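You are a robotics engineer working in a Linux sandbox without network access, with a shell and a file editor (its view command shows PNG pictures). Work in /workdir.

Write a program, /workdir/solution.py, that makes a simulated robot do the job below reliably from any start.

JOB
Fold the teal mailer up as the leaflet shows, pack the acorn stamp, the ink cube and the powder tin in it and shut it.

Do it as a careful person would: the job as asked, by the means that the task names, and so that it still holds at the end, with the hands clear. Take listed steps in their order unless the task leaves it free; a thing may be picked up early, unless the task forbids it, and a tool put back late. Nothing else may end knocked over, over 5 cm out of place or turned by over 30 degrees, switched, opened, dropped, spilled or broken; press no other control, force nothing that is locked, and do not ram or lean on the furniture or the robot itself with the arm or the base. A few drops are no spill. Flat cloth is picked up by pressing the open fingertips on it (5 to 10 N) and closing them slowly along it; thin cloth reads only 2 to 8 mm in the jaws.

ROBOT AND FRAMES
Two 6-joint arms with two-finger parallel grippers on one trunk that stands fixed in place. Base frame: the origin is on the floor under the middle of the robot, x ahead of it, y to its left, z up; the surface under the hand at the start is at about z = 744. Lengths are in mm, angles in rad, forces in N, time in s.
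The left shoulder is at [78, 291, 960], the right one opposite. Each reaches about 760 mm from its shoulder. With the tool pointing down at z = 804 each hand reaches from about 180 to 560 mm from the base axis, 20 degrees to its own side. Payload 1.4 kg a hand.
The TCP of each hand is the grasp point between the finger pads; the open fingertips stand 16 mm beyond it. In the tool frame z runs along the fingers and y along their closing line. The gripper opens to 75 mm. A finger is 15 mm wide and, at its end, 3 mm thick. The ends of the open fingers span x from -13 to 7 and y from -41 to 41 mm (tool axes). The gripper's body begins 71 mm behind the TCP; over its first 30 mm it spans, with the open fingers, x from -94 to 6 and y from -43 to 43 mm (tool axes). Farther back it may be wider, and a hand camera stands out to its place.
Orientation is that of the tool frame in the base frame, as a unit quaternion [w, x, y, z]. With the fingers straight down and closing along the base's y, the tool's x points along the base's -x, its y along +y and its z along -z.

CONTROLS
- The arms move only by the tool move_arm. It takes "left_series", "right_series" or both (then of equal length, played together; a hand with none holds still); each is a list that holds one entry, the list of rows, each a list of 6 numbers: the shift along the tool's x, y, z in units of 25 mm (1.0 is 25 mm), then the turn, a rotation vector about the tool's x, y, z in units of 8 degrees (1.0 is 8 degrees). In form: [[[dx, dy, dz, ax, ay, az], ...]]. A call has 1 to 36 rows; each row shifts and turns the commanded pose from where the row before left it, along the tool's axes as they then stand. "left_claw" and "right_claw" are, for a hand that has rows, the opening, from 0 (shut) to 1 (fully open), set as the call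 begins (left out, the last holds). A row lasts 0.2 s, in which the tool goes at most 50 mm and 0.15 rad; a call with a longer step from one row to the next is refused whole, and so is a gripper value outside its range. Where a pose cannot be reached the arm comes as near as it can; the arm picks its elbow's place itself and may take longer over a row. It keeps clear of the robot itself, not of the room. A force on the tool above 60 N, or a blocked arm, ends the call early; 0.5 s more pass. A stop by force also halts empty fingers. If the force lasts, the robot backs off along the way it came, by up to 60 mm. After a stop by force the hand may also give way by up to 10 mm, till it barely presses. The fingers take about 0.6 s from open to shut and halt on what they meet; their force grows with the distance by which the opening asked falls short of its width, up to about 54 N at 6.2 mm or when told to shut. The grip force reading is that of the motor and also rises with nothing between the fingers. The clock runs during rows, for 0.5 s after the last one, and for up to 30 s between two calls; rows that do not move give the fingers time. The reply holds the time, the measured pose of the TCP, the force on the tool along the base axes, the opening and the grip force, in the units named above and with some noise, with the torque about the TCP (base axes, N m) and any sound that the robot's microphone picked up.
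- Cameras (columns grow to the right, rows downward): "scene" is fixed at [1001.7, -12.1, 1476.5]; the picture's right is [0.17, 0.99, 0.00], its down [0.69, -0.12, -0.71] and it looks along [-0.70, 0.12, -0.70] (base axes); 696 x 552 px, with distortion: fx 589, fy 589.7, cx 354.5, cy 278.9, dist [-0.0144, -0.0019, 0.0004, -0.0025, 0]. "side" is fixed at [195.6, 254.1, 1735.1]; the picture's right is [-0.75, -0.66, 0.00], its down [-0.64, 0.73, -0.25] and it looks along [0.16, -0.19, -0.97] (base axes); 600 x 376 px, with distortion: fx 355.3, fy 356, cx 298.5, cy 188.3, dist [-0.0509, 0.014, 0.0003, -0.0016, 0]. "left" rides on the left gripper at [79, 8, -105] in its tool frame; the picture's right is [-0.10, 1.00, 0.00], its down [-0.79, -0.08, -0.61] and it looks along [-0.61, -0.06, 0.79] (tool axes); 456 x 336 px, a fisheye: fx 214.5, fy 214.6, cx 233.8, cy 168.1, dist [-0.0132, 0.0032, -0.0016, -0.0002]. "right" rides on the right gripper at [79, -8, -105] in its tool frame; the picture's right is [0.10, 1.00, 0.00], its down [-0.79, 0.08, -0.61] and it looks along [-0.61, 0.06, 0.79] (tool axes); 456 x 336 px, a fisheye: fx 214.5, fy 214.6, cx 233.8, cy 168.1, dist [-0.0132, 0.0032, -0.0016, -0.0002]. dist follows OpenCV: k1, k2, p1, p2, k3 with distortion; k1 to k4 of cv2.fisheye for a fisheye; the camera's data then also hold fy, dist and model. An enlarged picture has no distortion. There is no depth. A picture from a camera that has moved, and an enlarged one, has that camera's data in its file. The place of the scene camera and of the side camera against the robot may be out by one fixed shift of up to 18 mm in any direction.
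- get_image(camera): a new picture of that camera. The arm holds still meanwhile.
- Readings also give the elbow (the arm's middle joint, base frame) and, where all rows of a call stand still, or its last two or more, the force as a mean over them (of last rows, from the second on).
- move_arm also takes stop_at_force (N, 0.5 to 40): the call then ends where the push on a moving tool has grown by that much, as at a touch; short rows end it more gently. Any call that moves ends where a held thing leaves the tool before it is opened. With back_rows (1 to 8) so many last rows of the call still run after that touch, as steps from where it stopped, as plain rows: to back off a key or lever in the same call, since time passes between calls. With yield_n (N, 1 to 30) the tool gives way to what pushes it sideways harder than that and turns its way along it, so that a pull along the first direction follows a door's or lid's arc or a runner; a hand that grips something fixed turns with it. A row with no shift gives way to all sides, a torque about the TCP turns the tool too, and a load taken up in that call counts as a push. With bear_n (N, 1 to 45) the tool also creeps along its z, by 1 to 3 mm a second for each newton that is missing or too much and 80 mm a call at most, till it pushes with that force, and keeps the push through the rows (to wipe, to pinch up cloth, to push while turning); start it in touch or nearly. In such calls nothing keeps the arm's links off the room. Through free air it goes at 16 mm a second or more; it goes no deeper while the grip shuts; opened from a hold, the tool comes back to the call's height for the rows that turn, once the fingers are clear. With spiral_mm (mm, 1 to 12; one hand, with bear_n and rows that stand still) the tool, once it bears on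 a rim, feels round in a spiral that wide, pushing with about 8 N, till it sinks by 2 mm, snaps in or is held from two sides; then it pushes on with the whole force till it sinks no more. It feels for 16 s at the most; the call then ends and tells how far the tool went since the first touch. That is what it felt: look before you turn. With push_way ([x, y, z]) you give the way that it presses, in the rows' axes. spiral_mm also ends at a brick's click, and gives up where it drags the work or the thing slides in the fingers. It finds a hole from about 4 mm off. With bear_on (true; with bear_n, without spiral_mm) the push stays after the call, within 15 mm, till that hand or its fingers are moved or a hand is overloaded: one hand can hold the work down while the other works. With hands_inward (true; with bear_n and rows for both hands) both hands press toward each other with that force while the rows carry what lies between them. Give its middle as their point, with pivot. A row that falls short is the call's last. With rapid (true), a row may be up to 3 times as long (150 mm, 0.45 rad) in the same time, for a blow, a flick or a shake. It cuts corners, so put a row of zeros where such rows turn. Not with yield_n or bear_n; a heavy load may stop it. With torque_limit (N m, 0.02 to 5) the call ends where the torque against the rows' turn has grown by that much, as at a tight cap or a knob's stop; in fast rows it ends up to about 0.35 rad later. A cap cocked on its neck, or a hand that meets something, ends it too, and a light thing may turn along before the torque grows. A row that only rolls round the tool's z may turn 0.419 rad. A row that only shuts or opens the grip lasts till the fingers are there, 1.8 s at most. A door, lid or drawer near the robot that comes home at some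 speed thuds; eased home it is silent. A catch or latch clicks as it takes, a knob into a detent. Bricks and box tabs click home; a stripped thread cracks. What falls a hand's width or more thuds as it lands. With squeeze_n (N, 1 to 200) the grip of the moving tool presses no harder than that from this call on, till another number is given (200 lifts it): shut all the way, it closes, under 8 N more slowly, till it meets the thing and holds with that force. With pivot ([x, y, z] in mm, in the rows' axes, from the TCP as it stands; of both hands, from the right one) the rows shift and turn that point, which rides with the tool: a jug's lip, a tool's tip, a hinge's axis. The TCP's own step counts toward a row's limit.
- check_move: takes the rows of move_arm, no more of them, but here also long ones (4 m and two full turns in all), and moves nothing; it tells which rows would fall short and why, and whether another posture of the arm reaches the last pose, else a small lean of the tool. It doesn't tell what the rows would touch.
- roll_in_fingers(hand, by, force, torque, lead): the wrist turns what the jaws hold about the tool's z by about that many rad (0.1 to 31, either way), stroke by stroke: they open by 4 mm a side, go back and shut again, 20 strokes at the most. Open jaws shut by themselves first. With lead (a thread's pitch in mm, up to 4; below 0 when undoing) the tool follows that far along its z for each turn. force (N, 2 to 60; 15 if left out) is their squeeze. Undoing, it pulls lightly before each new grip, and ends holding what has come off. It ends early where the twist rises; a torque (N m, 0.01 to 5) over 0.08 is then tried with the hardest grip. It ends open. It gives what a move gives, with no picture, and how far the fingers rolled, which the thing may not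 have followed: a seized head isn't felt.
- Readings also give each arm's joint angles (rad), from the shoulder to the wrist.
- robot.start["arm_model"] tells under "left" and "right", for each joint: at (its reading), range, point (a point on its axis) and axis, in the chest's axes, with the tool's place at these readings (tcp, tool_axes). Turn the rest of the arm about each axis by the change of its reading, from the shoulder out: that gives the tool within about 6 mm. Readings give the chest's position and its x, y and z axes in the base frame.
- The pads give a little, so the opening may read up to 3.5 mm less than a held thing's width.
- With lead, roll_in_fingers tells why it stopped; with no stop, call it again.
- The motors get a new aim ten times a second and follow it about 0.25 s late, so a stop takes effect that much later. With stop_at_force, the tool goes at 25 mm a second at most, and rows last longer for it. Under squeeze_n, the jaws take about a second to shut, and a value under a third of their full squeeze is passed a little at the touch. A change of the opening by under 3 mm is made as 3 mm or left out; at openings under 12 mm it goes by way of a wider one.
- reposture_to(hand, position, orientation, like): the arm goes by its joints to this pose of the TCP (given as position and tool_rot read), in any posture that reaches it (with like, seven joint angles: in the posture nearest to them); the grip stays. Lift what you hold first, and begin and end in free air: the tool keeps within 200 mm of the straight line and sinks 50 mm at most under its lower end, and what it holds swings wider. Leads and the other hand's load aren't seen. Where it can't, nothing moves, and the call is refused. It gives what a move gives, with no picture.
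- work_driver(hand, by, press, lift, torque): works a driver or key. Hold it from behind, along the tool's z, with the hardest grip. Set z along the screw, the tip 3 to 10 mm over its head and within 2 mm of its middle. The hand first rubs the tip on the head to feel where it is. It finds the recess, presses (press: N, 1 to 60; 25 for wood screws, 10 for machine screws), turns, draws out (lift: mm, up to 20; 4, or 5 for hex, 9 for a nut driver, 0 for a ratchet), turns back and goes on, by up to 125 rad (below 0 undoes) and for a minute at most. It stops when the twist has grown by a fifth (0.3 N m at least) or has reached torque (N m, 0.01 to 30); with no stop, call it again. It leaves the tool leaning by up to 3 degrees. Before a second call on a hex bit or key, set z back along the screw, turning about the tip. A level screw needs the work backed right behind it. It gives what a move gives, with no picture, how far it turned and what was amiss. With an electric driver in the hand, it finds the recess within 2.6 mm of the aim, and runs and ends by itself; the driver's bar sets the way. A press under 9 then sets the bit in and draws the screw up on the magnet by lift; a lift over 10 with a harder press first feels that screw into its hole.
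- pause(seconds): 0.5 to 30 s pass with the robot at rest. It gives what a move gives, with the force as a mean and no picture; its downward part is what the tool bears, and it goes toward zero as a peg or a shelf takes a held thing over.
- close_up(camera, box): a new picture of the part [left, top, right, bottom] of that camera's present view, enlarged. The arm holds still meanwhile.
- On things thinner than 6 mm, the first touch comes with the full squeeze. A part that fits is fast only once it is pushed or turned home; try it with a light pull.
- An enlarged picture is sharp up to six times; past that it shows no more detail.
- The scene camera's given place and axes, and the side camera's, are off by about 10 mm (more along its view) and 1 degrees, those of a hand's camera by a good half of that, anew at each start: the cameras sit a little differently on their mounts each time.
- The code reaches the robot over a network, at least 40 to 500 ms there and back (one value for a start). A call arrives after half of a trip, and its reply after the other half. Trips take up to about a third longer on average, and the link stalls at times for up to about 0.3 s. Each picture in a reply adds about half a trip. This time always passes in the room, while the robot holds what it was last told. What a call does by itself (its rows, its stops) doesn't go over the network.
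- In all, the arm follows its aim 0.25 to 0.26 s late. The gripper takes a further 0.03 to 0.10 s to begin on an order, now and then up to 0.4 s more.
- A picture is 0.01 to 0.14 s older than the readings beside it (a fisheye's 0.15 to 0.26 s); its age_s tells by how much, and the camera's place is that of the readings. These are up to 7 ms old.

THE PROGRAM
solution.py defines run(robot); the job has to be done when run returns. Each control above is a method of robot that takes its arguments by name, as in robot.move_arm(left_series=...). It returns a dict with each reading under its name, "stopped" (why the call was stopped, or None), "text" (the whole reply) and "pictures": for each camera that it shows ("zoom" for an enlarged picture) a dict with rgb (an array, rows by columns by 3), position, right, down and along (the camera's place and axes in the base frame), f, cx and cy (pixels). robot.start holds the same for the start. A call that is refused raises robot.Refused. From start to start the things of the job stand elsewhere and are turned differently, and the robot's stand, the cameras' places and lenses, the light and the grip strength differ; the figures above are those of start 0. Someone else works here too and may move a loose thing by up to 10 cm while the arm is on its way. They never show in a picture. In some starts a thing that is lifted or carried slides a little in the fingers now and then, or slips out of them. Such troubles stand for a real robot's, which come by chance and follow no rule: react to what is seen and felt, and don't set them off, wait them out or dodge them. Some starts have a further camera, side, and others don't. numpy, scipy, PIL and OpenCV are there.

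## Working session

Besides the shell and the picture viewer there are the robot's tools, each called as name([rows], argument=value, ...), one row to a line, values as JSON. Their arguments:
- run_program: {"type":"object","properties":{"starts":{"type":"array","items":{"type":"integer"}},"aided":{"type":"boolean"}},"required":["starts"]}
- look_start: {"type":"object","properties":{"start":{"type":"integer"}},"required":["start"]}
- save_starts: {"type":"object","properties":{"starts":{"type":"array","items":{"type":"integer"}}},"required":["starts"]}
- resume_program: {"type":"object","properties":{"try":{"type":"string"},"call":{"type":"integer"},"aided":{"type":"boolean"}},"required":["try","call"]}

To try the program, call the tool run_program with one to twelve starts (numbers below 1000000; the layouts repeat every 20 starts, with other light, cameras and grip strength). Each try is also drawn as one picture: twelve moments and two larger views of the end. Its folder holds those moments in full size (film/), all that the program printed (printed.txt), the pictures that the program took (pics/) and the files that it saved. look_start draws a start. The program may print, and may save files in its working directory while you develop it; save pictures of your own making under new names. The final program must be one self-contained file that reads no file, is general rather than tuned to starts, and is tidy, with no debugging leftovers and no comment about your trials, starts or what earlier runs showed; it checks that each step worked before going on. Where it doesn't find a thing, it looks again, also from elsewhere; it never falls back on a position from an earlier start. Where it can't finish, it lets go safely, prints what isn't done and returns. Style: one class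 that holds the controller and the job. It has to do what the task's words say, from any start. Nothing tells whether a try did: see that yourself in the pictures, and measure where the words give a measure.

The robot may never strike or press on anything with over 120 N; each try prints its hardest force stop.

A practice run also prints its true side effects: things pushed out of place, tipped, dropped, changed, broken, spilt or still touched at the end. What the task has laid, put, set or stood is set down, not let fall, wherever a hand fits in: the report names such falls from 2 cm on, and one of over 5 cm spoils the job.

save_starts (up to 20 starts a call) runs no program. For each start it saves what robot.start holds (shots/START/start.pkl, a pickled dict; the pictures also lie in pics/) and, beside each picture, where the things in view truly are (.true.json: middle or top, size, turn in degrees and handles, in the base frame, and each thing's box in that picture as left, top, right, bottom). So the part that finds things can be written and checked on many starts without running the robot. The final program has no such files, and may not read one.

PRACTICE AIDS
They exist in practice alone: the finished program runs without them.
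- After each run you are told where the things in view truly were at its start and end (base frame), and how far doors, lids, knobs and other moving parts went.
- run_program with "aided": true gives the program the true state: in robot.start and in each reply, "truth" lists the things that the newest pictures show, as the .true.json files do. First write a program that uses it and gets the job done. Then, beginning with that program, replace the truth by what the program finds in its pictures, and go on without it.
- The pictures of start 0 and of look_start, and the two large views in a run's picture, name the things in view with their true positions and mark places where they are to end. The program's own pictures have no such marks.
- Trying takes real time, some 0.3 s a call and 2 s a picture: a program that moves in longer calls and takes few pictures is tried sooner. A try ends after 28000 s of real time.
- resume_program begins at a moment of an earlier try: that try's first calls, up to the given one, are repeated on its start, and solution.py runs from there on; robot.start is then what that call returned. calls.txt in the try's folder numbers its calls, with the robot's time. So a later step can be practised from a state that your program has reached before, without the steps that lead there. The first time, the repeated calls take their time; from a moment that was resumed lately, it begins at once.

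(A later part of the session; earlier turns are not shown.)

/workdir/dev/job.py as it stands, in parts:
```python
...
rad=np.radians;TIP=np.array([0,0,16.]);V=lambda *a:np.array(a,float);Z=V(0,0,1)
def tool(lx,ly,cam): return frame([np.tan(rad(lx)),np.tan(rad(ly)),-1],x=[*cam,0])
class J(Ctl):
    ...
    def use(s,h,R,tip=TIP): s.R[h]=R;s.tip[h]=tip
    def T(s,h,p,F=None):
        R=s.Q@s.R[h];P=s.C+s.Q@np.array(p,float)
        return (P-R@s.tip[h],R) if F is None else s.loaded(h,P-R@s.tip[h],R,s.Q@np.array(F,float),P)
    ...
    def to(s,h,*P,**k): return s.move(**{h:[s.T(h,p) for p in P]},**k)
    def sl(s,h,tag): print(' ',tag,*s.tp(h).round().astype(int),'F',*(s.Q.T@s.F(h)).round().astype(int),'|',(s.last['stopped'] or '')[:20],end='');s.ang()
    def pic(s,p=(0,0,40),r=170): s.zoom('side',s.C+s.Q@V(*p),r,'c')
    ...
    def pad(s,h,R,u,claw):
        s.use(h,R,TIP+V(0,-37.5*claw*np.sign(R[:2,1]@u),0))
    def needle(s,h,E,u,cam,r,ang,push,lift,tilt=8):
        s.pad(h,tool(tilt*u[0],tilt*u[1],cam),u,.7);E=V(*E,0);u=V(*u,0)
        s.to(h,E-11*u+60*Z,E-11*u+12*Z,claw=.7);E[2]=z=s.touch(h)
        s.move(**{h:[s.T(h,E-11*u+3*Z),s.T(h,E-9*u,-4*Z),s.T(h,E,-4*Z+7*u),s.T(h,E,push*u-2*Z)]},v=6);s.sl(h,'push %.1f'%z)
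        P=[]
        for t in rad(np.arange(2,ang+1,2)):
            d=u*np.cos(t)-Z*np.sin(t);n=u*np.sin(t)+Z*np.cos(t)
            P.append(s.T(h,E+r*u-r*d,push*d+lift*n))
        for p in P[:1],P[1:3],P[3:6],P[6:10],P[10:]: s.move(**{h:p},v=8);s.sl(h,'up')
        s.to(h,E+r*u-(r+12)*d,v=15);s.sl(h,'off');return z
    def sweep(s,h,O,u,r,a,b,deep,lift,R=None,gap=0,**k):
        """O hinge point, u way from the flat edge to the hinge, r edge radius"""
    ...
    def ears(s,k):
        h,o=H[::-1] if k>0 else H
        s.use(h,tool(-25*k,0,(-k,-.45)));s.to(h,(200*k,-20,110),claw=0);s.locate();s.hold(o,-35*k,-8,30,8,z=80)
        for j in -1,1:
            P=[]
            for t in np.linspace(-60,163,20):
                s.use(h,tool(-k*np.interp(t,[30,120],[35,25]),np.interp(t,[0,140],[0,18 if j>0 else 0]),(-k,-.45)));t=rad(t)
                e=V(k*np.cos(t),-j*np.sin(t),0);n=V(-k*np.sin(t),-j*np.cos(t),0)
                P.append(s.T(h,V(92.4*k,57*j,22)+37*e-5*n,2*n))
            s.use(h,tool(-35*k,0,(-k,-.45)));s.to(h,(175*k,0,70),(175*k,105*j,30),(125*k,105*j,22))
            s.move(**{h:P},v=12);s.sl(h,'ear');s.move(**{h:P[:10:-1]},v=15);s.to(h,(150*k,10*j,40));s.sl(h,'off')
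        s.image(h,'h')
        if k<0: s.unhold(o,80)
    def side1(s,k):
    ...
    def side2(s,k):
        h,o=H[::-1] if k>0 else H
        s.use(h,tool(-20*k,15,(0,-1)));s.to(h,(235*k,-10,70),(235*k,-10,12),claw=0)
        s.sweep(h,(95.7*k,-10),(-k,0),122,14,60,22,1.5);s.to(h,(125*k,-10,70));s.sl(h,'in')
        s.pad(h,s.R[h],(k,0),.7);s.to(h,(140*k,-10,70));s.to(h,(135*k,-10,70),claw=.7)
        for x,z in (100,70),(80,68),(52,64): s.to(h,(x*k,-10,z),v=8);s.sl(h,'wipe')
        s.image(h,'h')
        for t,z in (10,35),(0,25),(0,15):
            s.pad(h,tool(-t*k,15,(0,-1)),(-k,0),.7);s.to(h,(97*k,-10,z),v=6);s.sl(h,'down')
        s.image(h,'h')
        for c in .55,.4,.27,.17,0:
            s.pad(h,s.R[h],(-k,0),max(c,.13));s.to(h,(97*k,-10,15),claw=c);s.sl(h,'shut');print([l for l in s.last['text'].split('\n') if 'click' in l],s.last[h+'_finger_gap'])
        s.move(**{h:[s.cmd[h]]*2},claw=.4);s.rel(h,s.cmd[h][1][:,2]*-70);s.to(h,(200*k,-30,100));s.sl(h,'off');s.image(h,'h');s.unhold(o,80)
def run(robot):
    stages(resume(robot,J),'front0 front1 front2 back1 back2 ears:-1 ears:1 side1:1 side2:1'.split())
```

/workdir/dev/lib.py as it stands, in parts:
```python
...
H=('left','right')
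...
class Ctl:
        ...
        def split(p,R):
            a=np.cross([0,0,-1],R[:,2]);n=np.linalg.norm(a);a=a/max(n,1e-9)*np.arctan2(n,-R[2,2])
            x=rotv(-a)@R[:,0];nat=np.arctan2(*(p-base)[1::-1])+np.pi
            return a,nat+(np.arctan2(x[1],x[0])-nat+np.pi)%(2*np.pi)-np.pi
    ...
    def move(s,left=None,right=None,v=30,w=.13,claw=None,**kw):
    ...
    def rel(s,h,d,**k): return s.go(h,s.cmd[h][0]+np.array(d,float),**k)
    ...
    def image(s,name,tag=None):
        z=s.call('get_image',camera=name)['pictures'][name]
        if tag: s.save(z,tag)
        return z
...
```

resume_program(try="034_start14", call=112, aided=true)

```text
start 14: the program ran to its end; ended at 264 s after 38 calls; force stops 0; side effects: none; picture: runs/035_start14/film.png
truly, at the start (base frame, mm): teal mailer middle [374.0, 121.0, 737.0], turned -84.0 degrees; acorn stamp middle [485.0, -214.0, 753.0], turned 34.0 degrees; teal mailer inside top [378.0, 121.0, 738.0], turned -84.0 degrees; ink cube middle [522.0, -275.0, 751.0], turned 20.0 degrees; powder tin middle [549.0, -341.0, 752.0], turned 38.0 degrees; teal mailer front wall middle [292.0, 112.0, 737.0], turned to 0.0 degrees (shut 90.0, open 0.0); teal mailer right front ear middle [305.0, -3.0, 737.0], turned to -0.0 degrees (shut 90.0, open 0.0); teal mailer right outer wall middle [387.0, -3.0, 737.0], turned to -0.0 degrees (shut 90.0, open 0.0); teal mailer back wall middle [457.0, 130.0, 737.0], turned to -0.0 degrees (shut 90.0, open 0.0); teal mailer right wall top middle [390.0, -36.0, 737.0], turned to 0.0 degrees (shut 90.0, open 0.0); teal mailer left front ear middle [280.0, 228.0, 737.0], turned to -0.0 degrees (shut 90.0, open 0.0); teal mailer left outer wall middle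 [361.0, 245.0, 737.0], turned to -0.0 degrees (shut 90.0, open 0.0); teal mailer right back ear middle [467.0, 14.0, 737.0], turned to 0.0 degrees (shut 90.0, open 0.0); teal mailer right inner wall middle [394.0, -67.0, 737.0], turned to 0.0 degrees (shut 90.0, open 0.0); teal mailer left wall top middle [357.0, 277.0, 737.0], turned to 0.0 degrees (shut 90.0, open 0.0); teal mailer left back ear middle [443.0, 245.0, 737.0], turned to 0.0 degrees (shut 90.0, open 0.0)
truly, at the end (base frame, mm): teal mailer middle [372.0, 121.0, 737.0], turned -82.0 degrees; acorn stamp middle [485.0, -214.0, 753.0], turned 34.0 degrees; teal mailer inside top [376.0, 121.0, 738.0], turned -82.0 degrees; ink cube middle [522.0, -275.0, 751.0], turned 20.0 degrees; powder tin middle [549.0, -341.0, 752.0], turned 38.0 degrees; teal mailer left front ear middle [318.0, 208.0, 771.0], turned to 86.3 degrees (shut 90.0, open 0.0); teal mailer left back ear middle [403.0, 222.0, 772.0], turned to 82.1 degrees (shut 90.0, open 0.0); teal mailer front wall middle [309.0, 112.0, 764.0], turned to 70.8 degrees (shut 90.0, open 0.0); teal mailer right inner wall middle [392.0, -19.0, 774.0], turned to 19.0 degrees (shut 90.0, open 0.0); teal mailer back wall middle [438.0, 130.0, 763.0], turned to 64.8 degrees (shut 90.0, open 0.0); teal mailer left outer wall middle [354.0, 244.0, 737.0], turned to 0.0 degrees (shut 90.0, open 0.0); teal mailer right wall top middle [393.0, -31.0, 745.0], turned to 90.6 degrees (shut 90.0, open 0.0); teal mailer lid middle [471.0, 135.0, 837.0], turned to 0.9 degrees (shut 90.0, open 0.0); teal mailer left lid wing middle [457.0, 239.0, 837.0], turned to -1.2 degrees (shut 90.0, open 0.0); teal mailer right front ear middle [345.0, 22.0, 771.0], turned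 to 85.9 degrees (shut 90.0, open 0.0); teal mailer right outer wall middle [389.0, -3.0, 739.0], turned to 4.6 degrees (shut 90.0, open 0.0)
truly, parts that move: teal mailer front wall turns from 90 (shut) to 0 (open) degrees: 0 at the start, 0 to 161.6 on the way, 70.8 at the end; teal mailer right front ear turns from 90 (shut) to 0 (open) degrees: -0 at the start, -78.9 to 166.2 on the way, 85.9 at the end; teal mailer right outer wall turns from 90 (shut) to 0 (open) degrees: -0 at the start, -1.7 to 21.1 on the way, 4.6 at the end; teal mailer back wall turns from 90 (shut) to 0 (open) degrees: -0 at the start, -0 to 150.5 on the way, 64.8 at the end; teal mailer right wall top turns from 90 (shut) to 0 (open) degrees: 0 at the start, -0.5 to 157 on the way, 90.6 at the end; teal mailer left front ear turns from 90 (shut) to 0 (open) degrees: -0 at the start, -78.9 to 167.9 on the way, 86.3 at the end; teal mailer left outer wall turns from 90 (shut) to 0 (open) degrees: -0 at the start, -0 to 3.8 on the way, 0 at the end; teal mailer right back ear turns from 90 (shut) to 0 (open) degrees: 0 at the start, -34.4 to 159.4 on the way, 82.1 at the end
== side1:1 from call 112
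  push -1.3 210 -8 0 F 7 -1 2 | 
  up 211 -7 3 F 7 1 -2 |  row=2
  up 210 -7 12 F 4 5 -2 |  rwt=3 riw=3
  up 207 -7 24 F 6 5 -1 |  rwt=8 riw=8
  up 202 -7 39 F 6 0 1 |  row=6 rwt=14 riw=14
  up 163 -2 77 F 2 -3 -1 |  row=0 rwt=12 riw=-2
  off 196 -8 85 F 1 -3 0 | 
 fw=73 rfe=86 bw=65 rwt=12 lfe=86 rbe=82 riw=-2 lbe=82 X=372 Y=121 Z=737 yaw=-82
== side2:1 from call 125
  60 148 -11 84 F 3 -3 -1 |  row=21 rwt=60 riw=13
  in 126 -11 69 F 2 -3 2 |  row=13 rwt=93
  wipe 102 -11 69 F 2 -2 1 |  row=5 rwt=81 riw=4
  wipe 82 -10 67 F 2 -2 1 |  row=8 rwt=103 riw=7
  wipe 58 -11 61 F 5 -5 2 |  rfe=91 row=17 rwt=126 rbe=91
  down 105 -12 35 F 5 -4 2 |  rfe=98 row=13 rwt=138 rbe=96
  down 104 -12 27 F 5 -3 2 |  row=8 rwt=147 rbe=98
  down 104 -12 18 F 3 -3 4 |  rfe=101 row=2 rwt=156 rbe=101
  shut 102 -11 16 F -3 5 2 |  rfe=104 rbe=104 riw=12
[] 41.8
  shut 100 -10 16 F 0 2 2 |  rfe=106 row=4
[] 29.8
  shut 97 -10 16 F -2 3 2 |  rfe=104 row=1 riw=14
[] 20.1
  shut 93 -9 16 F -4 2 4 | 
[] 14.2
  shut 95 -9 17 F -3 2 5 |  fw=71 rfe=92 rwt=122 rbe=85 riw=29
[] 2.1
  off 199 -29 100 F -1 3 -1 |  rfe=86 row=5 rwt=91 rbe=82 riw=19
 fw=71 rfe=86 row=5 bw=65 rwt=91 lfe=86 rbe=82 riw=19 lbe=82 X=372 Y=121 Z=737 yaw=-82
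== end at call 150
```

```bash
cd /workdir
cd dev; python - <<'E'
s=open('job.py').read()
a=s.index("        s.image(h,'h')\n        for tilt,push");b=s.index("        s.image(h,'h')\n        for t,z in")
s=s[:a]+'''        for tilt,push in (8,8),(13,8),(4,7):
            s.needle(h,(218*k,-8),(-k,0),(0,-1),64,66,push,1.6,tilt)
            if sum(s.truth[h+n]['now'] for n in(' outer wall',' wall top',' inner wall'))>9: break
        s.pad(h,tool(-25*k,12,(0,-1)),(-k,0),.6)
        s.sweep(h,(154*k,-10),(-k,0),64,66,24,15,0,gap=18,claw=.6)
        s.sweep(h,(154*k,-10),(-k,0),64,28,70,22,1.6)
        def W(a,g):
            s.use(h,tool(-k*(90-g),12,(0,-1)));a,g=rad([a,g]);return s.T(h,(k*(95.7+58.3*np.cos(a)+42*np.cos(g)),-10,58.3*np.sin(a)+42*np.sin(g)))
        s.move(**{h:[W(3,75)]*4},claw=0);s.sl(h,'pinch')
        for A in [(15,80),(30,85),(45,90),(60,95)],[(75,100),(90,105)],[(75,100),(60,90),(48,80)]: s.move(**{h:[W(*a) for a in A]},v=10);s.sl(h,A[-1])
        s.move(**{h:[s.cmd[h]]*3},claw=.7);s.rel(h,s.cmd[h][1][:,2]*-40);s.sl(h,'off')
    def side2(s,k):
        h,o=H[::-1] if k>0 else H
        s.pad(h,tool(-22*k,15,(0,-1)),(k,0),.7);s.to(h,(175*k,-10,125),(175*k,-10,55),claw=.7)
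        for x,z in (130,55),(100,70),(80,68),(52,64): s.to(h,(x*k,-10,z),v=8);s.sl(h,'wipe')
'''+s[b:]
s=s.replace("for p in P[:1],P[1:3],P[3:6],P[6:10],P[10:]:","for p in P[:10],P[10:]:")
open('job.py','w').write(s)
E
python dry.py 374,121,-84
```

```text
## 374,121,-84
```

resume_program(try="034_start14", call=112, aided=true)

```text
start 14: the program ran to its end; ended at 276 s after 39 calls; force stops 0; side effects: none; picture: runs/036_start14/film.png
truly, at the start (base frame, mm): teal mailer middle [374.0, 121.0, 737.0], turned -84.0 degrees; acorn stamp middle [485.0, -214.0, 753.0], turned 34.0 degrees; teal mailer inside top [378.0, 121.0, 738.0], turned -84.0 degrees; ink cube middle [522.0, -275.0, 751.0], turned 20.0 degrees; powder tin middle [549.0, -341.0, 752.0], turned 38.0 degrees; teal mailer front wall middle [292.0, 112.0, 737.0], turned to 0.0 degrees (shut 90.0, open 0.0); teal mailer right front ear middle [305.0, -3.0, 737.0], turned to -0.0 degrees (shut 90.0, open 0.0); teal mailer right outer wall middle [387.0, -3.0, 737.0], turned to -0.0 degrees (shut 90.0, open 0.0); teal mailer back wall middle [457.0, 130.0, 737.0], turned to -0.0 degrees (shut 90.0, open 0.0); teal mailer right wall top middle [390.0, -36.0, 737.0], turned to 0.0 degrees (shut 90.0, open 0.0); teal mailer left front ear middle [280.0, 228.0, 737.0], turned to -0.0 degrees (shut 90.0, open 0.0); teal mailer left outer wall middle [361.0, 245.0, 737.0], turned to -0.0 degrees (shut 90.0, open 0.0); teal mailer right back ear middle [467.0, 14.0, 737.0], turned to 0.0 degrees (shut 90.0, open 0.0); teal mailer right inner wall middle [394.0, -67.0, 737.0], turned to 0.0 degrees (shut 90.0, open 0.0); teal mailer left wall top middle [357.0, 277.0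, 737.0], turned to 0.0 degrees (shut 90.0, open 0.0); teal mailer left back ear middle [443.0, 245.0, 737.0], turned to 0.0 degrees (shut 90.0, open 0.0)
truly, at the end (base frame, mm): teal mailer middle [372.0, 121.0, 737.0], turned -82.0 degrees; acorn stamp middle [485.0, -214.0, 753.0], turned 34.0 degrees; teal mailer inside top [376.0, 121.0, 738.0], turned -82.0 degrees; ink cube middle [522.0, -275.0, 751.0], turned 20.0 degrees; powder tin middle [549.0, -341.0, 752.0], turned 38.0 degrees; teal mailer right wall top middle [388.0, 5.0, 795.0], turned to 22.8 degrees (shut 90.0, open 0.0); teal mailer left back ear middle [410.0, 222.0, 773.0], turned to 82.1 degrees (shut 90.0, open 0.0); teal mailer left front ear middle [315.0, 207.0, 772.0], turned to 86.2 degrees (shut 90.0, open 0.0); teal mailer right inner wall middle [384.0, 32.0, 807.0], turned to 68.5 degrees (shut 90.0, open 0.0); teal mailer back wall middle [443.0, 130.0, 760.0], turned to 53.5 degrees (shut 90.0, open 0.0); teal mailer lid middle [490.0, 137.0, 826.0], turned to 0.2 degrees (shut 90.0, open 0.0); teal mailer front wall middle [307.0, 111.0, 763.0], turned to 65.2 degrees (shut 90.0, open 0.0); teal mailer right outer wall middle [387.0, 15.0, 764.0], turned to 69.0 degrees (shut 90.0, open 0.0); teal mailer right front ear middle [341.0, 23.0, 772.0], turned to 89.6 degrees (shut 90.0, open 0.0); teal mailer left lid wing middle [476.0, 242.0, 826.0], turned to -1.2 degrees (shut 90.0, open 0.0); teal mailer left outer wall middle [355.0, 244.0, 737.0], turned to 0.0 degrees (shut 90.0, open 0.0)
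truly, parts that move: teal mailer front wall turns from 90 (shut) to 0 (open) degrees: 0 at the start, 0 to 73.2 on the way, 65.2 at the end; teal mailer right front ear turns from 90 (shut) to 0 (open) degrees: -0 at the start, -0 to 156.8 on the way, 89.6 at the end; teal mailer right outer wall turns from 90 (shut) to 0 (open) degrees: -0 at the start, -0 to 119.1 on the way, 69 at the end; teal mailer back wall turns from 90 (shut) to 0 (open) degrees: -0 at the start, -0 to 64.8 on the way, 53.5 at the end; teal mailer right wall top turns from 90 (shut) to 0 (open) degrees: 0 at the start, -2.3 to 71.5 on the way, 22.8 at the end; teal mailer left front ear turns from 90 (shut) to 0 (open) degrees: -0 at the start, -0 to 86.3 on the way, 86.2 at the end; teal mailer left outer wall turns from 90 (shut) to 0 (open) degrees: -0 at the start, -0 to -0 on the way, 0 at the end; teal mailer right back ear turns from 90 (shut) to 0 (open) degrees: 0 at the start, 0 to 154.5 on the way, 86.8 at the end
== side1:1 from call 112
  push -1.4 210 -9 0 F 5 4 4 | 
  up 208 -8 20 F 8 1 -1 |  row=2 rwt=7 riw=7
  up 175 -8 55 F 5 -3 4 |  row=0 rwt=19 riw=52
  off 184 -9 67 F 1 -5 0 |  rwt=5 riw=22
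  24 222 -11 19 F 0 1 2 | 
  70 169 -9 39 F 3 -3 -1 |  row=8 rwt=16 riw=43
  pinch 163 -9 45 F 2 -2 0 |  row=12 rwt=18 riw=46
  (60, 95) 119 -9 91 F -2 6 -2 |  row=64 rwt=8 riw=23
  (90, 105) 87 -9 97 F 5 -5 -6 |  rfe=89 row=90 rwt=4 rbe=89 riw=13
  (48, 80) 138 -8 84 F -2 4 -3 |  rfe=86 row=54 rwt=6 rbe=82 riw=21
  off 148 -18 122 F 0 0 -3 |  row=42
 fw=73 rfe=86 row=42 bw=65 rwt=6 lfe=86 rbe=82 riw=21 lbe=82 X=372 Y=121 Z=737 yaw=-82
== side2:1 from call 129
  wipe 131 -11 56 F 3 -2 3 |  row=58 rwt=8 riw=24
  wipe 103 -11 68 F 1 -1 -2 |  row=84 rbe=86
  wipe 85 -11 66 F 5 -3 3 |  rfe=125 row=99 rwt=10 rbe=110
  wipe 68 -7 62 F 11 -2 9 |  fw=65 rfe=156 row=110 bw=62 rwt=34 rbe=148
  down 97 -7 38 F 3 -2 4 |  fw=55 rfe=149 row=114 bw=53 rwt=68 riw=30
  down 88 -6 29 F 1 -1 3 |  rfe=152 rbe=151 riw=38
  down 87 -6 22 F -1 0 9 |  fw=53 rfe=156 row=116 rwt=71 rbe=154 riw=40
  shut 84 -5 22 F 0 -2 11 |  fw=50 row=118 bw=46 rwt=22 rbe=150 riw=96
[] 46.0
  shut 80 -6 23 F -4 0 12 |  fw=48 bw=42 rwt=6 rbe=148 riw=112
[] 44.1
  shut 76 -5 23 F -5 0 12 |  rwt=0 riw=119
[] 42.9
  shut 73 -6 23 F -3 -1 8 |  fw=45 rfe=154 bw=39 rbe=146
[] 42.8
  shut 72 -6 23 F -5 -2 11 |  rwt=-2 riw=121
[] 42.6
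  off 200 -31 100 F -2 4 0 |  fw=65 rfe=90 row=69 bw=54 rwt=23 rbe=87 riw=68
 fw=65 rfe=90 row=69 bw=54 rwt=23 lfe=86 rbe=87 riw=68 lbe=82 X=372 Y=121 Z=737 yaw=-82
== end at call 151
```

```bash
cd /workdir
cd dev; python - <<'E'
s=open('job.py').read()
a=s.index("        s.sweep(h,(154*k,-10),(-k,0),64,28,70,22,1.6)");b=s.index("        def W(a,g)")
s=s[:a]+'''        s.sweep(h,(154*k,-10),(-k,0),64,28,155,20,1.6);s.sweep(h,(154*k,-10),(-k,0),64,155,80,20,0)
'''+s[b:]
a=s.index("        s.move(**{h:[W(3,75)]*4}");b=s.index("        s.move(**{h:[s.cmd[h]]*2},claw=.4);s.rel")
s=s[:a]+'''        s.move(**{h:[W(0,82)]*4},claw=0);s.sl(h,'pinch')
        for A in [(15,90),(30,97),(45,105),(60,110)],[(45,108),(30,103)]: s.move(**{h:[W(*a) for a in A]},v=10);s.sl(h,A[-1])
        s.move(**{h:[s.cmd[h]]*3},claw=.5);s.rel(h,s.cmd[h][1][:,2]*-40);s.sl(h,'off')
    def side2(s,k):
        h,o=H[::-1] if k>0 else H
        s.use(h,tool(-30*k,15,(0,-1)));s.to(h,(175*k,-10,110),(175*k,-10,8),claw=0)
        s.sweep(h,(95.7*k,-10),(-k,0),60,20,102,14,3);s.sweep(h,(95.7*k,-10),(-k,0),60,102,40,14,0)
        s.use(h,tool(-25*k,0,(-k,-.45)));s.to(h,(170*k,-60,45),(130*k,-110,45),(75*k,-105,42));s.to(h,(75*k,-52,42),v=12);s.sl(h,'nudge')
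        s.to(h,(75*k,-90,42),(150*k,-100,60),(200*k,0,80),(190*k,160,80),(105*k,160,85))
        s.sweep(h,(100*k,54),(0,-1),151,50,98,25,1);s.sweep(h,(100*k,54),(0,-1),151,98,70,25,0);s.to(h,(200*k,110,100),(200*k,-10,80));s.sl(h,'nudged')
    def side3(s,k):
        h,o=H[::-1] if k>0 else H
        s.pad(h,tool(-35*k,15,(0,-1)),(-k,0),.7);s.to(h,(220*k,-10,50));s.to(h,(200*k,-10,32),claw=.7)
        for t,c,x,z in (35,.7,140,32),(35,.7,118,36),(35,.7,98,38),(20,.65,98,35),(10,.56,98,28),(3,.42,98,20),(0,.28,97,15),(0,.18,97,15),(0,0,97,15):
            s.pad(h,tool(-t*k,15,(0,-1)),(-k,0),max(c,.13));s.to(h,(x*k,-10,z),v=8,claw=c);s.sl(h,s.last[h+'_finger_gap'])
            if t in(20,3): s.image(h,'h')
        s.image(h,'h')
'''+s[b:]
s=s.replace("side2:1'","side2:1 side3:1'")
s=s.replace("(s.last['stopped'] or '')[:20]","(s.last['stopped'] or '')[:20],*[l for l in s.last['text'].split('\\n') if 'sound' in l.lower() or 'click' in l]")
open('job.py','w').write(s)
E
python dry.py 374,121,-84
```

```text
## 374,121,-84
side2:115  ik 20 r[0.41, 1.49, 0.08, 1.41, 1.16, 1.45]
side2:116 sweep:50  ik 15 r[0.42, 1.47, 0.09, 1.43, 1.15, 1.46]
```

```bash
cd /workdir/dev; sed -i 's/(200\*k,0,80),(190\*k,160,80),(105\*k,160,85))/(200*k,0,80));s.use(h,tool(-30*k,12,(-k,-.45)));s.to(h,(190*k,160,80),(105*k,160,85))/' job.py; python dry.py 374,121,-84
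```

```text
## 374,121,-84
```

resume_program(try="034_start14", call=112, aided=true)

```text
start 14: the program ran to its end; ended at 307 s after 50 calls; force stops 0; side effects: none; picture: runs/037_start14/film.png
truly, at the start (base frame, mm): teal mailer middle [374.0, 121.0, 737.0], turned -84.0 degrees; acorn stamp middle [485.0, -214.0, 753.0], turned 34.0 degrees; teal mailer inside top [378.0, 121.0, 738.0], turned -84.0 degrees; ink cube middle [522.0, -275.0, 751.0], turned 20.0 degrees; powder tin middle [549.0, -341.0, 752.0], turned 38.0 degrees; teal mailer front wall middle [292.0, 112.0, 737.0], turned to 0.0 degrees (shut 90.0, open 0.0); teal mailer right front ear middle [305.0, -3.0, 737.0], turned to -0.0 degrees (shut 90.0, open 0.0); teal mailer right outer wall middle [387.0, -3.0, 737.0], turned to -0.0 degrees (shut 90.0, open 0.0); teal mailer back wall middle [457.0, 130.0, 737.0], turned to -0.0 degrees (shut 90.0, open 0.0); teal mailer right wall top middle [390.0, -36.0, 737.0], turned to 0.0 degrees (shut 90.0, open 0.0); teal mailer left front ear middle [280.0, 228.0, 737.0], turned to -0.0 degrees (shut 90.0, open 0.0); teal mailer left outer wall middle [361.0, 245.0, 737.0], turned to -0.0 degrees (shut 90.0, open 0.0); teal mailer right back ear middle [467.0, 14.0, 737.0], turned to 0.0 degrees (shut 90.0, open 0.0); teal mailer right inner wall middle [394.0, -67.0, 737.0], turned to 0.0 degrees (shut 90.0, open 0.0); teal mailer left wall top middle [357.0, 277.0, 737.0], turned to 0.0 degrees (shut 90.0, open 0.0); teal mailer left back ear middle [443.0, 245.0, 737.0], turned to 0.0 degrees (shut 90.0, open 0.0)
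truly, at the end (base frame, mm): teal mailer middle [372.0, 120.0, 737.0], turned -82.0 degrees; acorn stamp middle [485.0, -214.0, 753.0], turned 34.0 degrees; teal mailer inside top [376.0, 121.0, 738.0], turned -82.0 degrees; ink cube middle [522.0, -275.0, 751.0], turned 20.0 degrees; powder tin middle [549.0, -341.0, 752.0], turned 38.0 degrees; teal mailer left front ear middle [322.0, 208.0, 769.0], turned to 86.3 degrees (shut 90.0, open 0.0); teal mailer left back ear middle [395.0, 220.0, 768.0], turned to 82.1 degrees (shut 90.0, open 0.0); teal mailer front wall middle [312.0, 112.0, 765.0], turned to 76.5 degrees (shut 90.0, open 0.0); teal mailer right wall top middle [391.0, -13.0, 784.0], turned to 24.4 degrees (shut 90.0, open 0.0); teal mailer lid middle [445.0, 131.0, 846.0], turned to 1.2 degrees (shut 90.0, open 0.0); teal mailer right inner wall middle [388.0, 9.0, 803.0], turned to 73.3 degrees (shut 90.0, open 0.0); teal mailer left lid wing middle [430.0, 235.0, 846.0], turned to -1.2 degrees (shut 90.0, open 0.0); teal mailer back wall middle [431.0, 129.0, 765.0], turned to 79.4 degrees (shut 90.0, open 0.0); teal mailer left outer wall middle [355.0, 244.0, 737.0], turned to 0.0 degrees (shut 90.0, open 0.0); teal mailer right outer wall middle [388.0, 6.0, 759.0], turned to 48.8 degrees (shut 90.0, open 0.0); teal mailer right front ear middle [348.0, 22.0, 769.0], turned to 85.9 degrees (shut 90.0, open 0.0)
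truly, parts that move: teal mailer front wall turns from 90 (shut) to 0 (open) degrees: 0 at the start, 0 to 76.5 on the way, 76.5 at the end; teal mailer right front ear turns from 90 (shut) to 0 (open) degrees: -0 at the start, -0 to 121.6 on the way, 85.9 at the end; teal mailer right outer wall turns from 90 (shut) to 0 (open) degrees: -0 at the start, -0 to 97.6 on the way, 48.8 at the end; teal mailer back wall turns from 90 (shut) to 0 (open) degrees: -0 at the start, -0 to 86.7 on the way, 79.4 at the end; teal mailer right wall top turns from 90 (shut) to 0 (open) degrees: 0 at the start, -0.4 to 52.4 on the way, 24.4 at the end; teal mailer left front ear turns from 90 (shut) to 0 (open) degrees: -0 at the start, -0 to 86.3 on the way, 86.3 at the end; teal mailer left outer wall turns from 90 (shut) to 0 (open) degrees: -0 at the start, -0 to -0 on the way, 0 at the end; teal mailer right back ear turns from 90 (shut) to 0 (open) degrees: 0 at the start, 0 to 107.8 on the way, 82.5 at the end
== side1:1 from call 112
  push -1.5 210 -8 -1 F 10 -4 3 | 
  up 208 -8 19 F 8 1 -1 |  row=2 rwt=7 riw=7
  up 177 -8 54 F 6 -5 4 |  row=0 rwt=22 riw=47
  off 184 -8 67 F -1 2 -2 |  rwt=7 riw=19
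  24 222 -10 19 F -1 0 1 | 
  155 119 -11 18 F 3 -2 2 |  rwt=23 riw=140
  80 162 -11 42 F 0 2 -1 |  rwt=11 riw=78
  pinch 162 -12 45 F 3 -3 7 |  rwt=2 riw=82
  (60, 110) 118 -12 93 F 6 -5 -1 |  row=49 rwt=9 riw=56
  (30, 103) 141 -12 70 F -3 4 0 |  row=21 riw=76
  off 128 -18 106 F 1 0 -2 |  riw=73
 fw=73 rfe=86 row=21 bw=65 rwt=9 lfe=86 rbe=82 riw=73 lbe=82 X=372 Y=121 Z=737 yaw=-82
== side2:1 from call 130
  102 89 -12 46 F 7 -2 4 |  rfe=122 row=98 rbe=108
  40 134 -10 26 F -1 -1 1 |  rfe=86 row=48 rbe=82
  nudge 81 -82 40 F 2 -11 1 |  row=41 riw=83
  98 101 66 127 F -2 13 -3 |  row=43 bw=87 riw=73 l=2 rlw=13
  70 99 113 117 F 1 -5 0 |  bw=80 rlw=2 tf=-2
  nudged 199 -11 78 F 0 3 -2 | 
 fw=74 rfe=86 row=42 bw=80 rwt=10 lfe=86 rbe=82 riw=73 lbe=82 rlw=2 tf=-2 X=372 Y=120 Z=737 yaw=-82
== side3:1 from call 141
  52.8 139 -11 34 F 3 -3 3 |  rfe=104 row=71 rwt=14 rbe=85 riw=98
  52.8 117 -10 36 F 1 0 2 |  rfe=86 row=77 riw=94
  52.8 100 -9 37 F 2 -2 0 |  row=81 rwt=12 rbe=87 riw=90
  48.8 97 -9 35 F 3 -3 2 |  rfe=88 row=86 rwt=14 riw=102
  42.9 96 -9 29 F 2 -3 2 |  row=88 rwt=16 rbe=89 riw=116
  31.5 95 -9 26 F 3 -4 9 |  rfe=90 row=90 rwt=22 riw=124
  25.1 93 -9 24 F 2 -4 16 |  rwt=29
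  18.1 94 -9 24 F 3 -5 15 |  rwt=40
  9.9 96 -9 23 F 4 -5 14 |  fw=76 rwt=52
  off 200 -31 98 F -2 3 -1 |  rfe=86 row=49 rwt=24 rbe=82 riw=73
 fw=76 rfe=86 row=49 bw=79 rwt=24 lfe=86 rbe=82 riw=73 lbe=82 rlw=2 tf=-2 X=372 Y=120 Z=737 yaw=-82
== end at call 162
```

```bash
cd /workdir
cd dev; python - <<'E'
s=open('job.py').read()
a=s.index("        s.sweep(h,(154*k,-10),(-k,0),64,28,155,20,1.6)");b=s.index("    def side3(")
s=s[:a]+'''        s.sweep(h,(154*k,-10),(-k,0),64,28,62,22,1.6)
        def W(a,g,T=0):
            s.use(h,tool(-k*(90-g),15,(0,-1)));a,g=rad([a,g]);return s.T(h,(k*(95.7+58.3*np.cos(a)+42*np.cos(g)),-10,58.3*np.sin(a)+42*np.sin(g)),T*V(k*np.cos(a),0,np.sin(a)))
        s.move(**{h:[W(3,65)]*4},claw=0);s.sl(h,'pinch')
        for A in [(8,70,7),(8,90,7)],[(8,110,7),(10,132,7)],[(30,130,5),(55,128,3),(78,126,2),(100,125,2)],[(75,115),(50,105)]: s.move(**{h:[W(*a) for a in A]},v=10);s.sl(h,A[-1])
        s.move(**{h:[s.cmd[h]]*3},claw=.5);s.rel(h,s.cmd[h][1][:,2]*-40);s.sl(h,'off')
    def nudge(s,k):
        h,o=H[::-1] if k>0 else H
        s.use(h,tool(-25*k,0,(-k,-.45)));s.to(h,(170*k,-60,45),(130*k,-110,45),(75*k,-105,42));s.to(h,(75*k,-52,42),v=12);s.sl(h,'nudge')
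        s.to(h,(75*k,-90,42),(150*k,-100,60),(200*k,0,80));s.use(h,tool(-30*k,12,(-k,-.45)));s.to(h,(190*k,160,80),(105*k,160,85))
        s.sweep(h,(100*k,54),(0,-1),151,50,98,25,1);s.sweep(h,(100*k,54),(0,-1),151,98,70,25,0);s.to(h,(200*k,110,100),(200*k,-10,80));s.sl(h,'nudged')
'''+s[b:]
s=s.replace("s.to(h,(220*k,-10,50));s.to(h,(200*k,-10,32),claw=.7)","s.to(h,(230*k,-10,120),(215*k,-10,42),claw=.7)").replace("(35,.7,140,32),(35,.7,118,36),(35,.7,98,38)","(35,.7,140,42),(35,.7,118,42),(35,.7,98,42)")
s=s.replace("side1:1 side2:1","nudge:1 side1:1")
open('job.py','w').write(s)
E
python dry.py 374,121,-84
```

```text
## 374,121,-84
side1:108  ik 76 r[0.91, 1.43, 0.35, 1.54, 2.22, 0.81], arm -15 (4, 4)
side1:108  ik 67 r[1.0, 1.23, 0.53, 1.41, 2.13, 0.9], arm -16 (4, 4)
side1:108  ik 53 r[0.98, 1.22, 0.53, 1.43, 2.11, 0.88]
```

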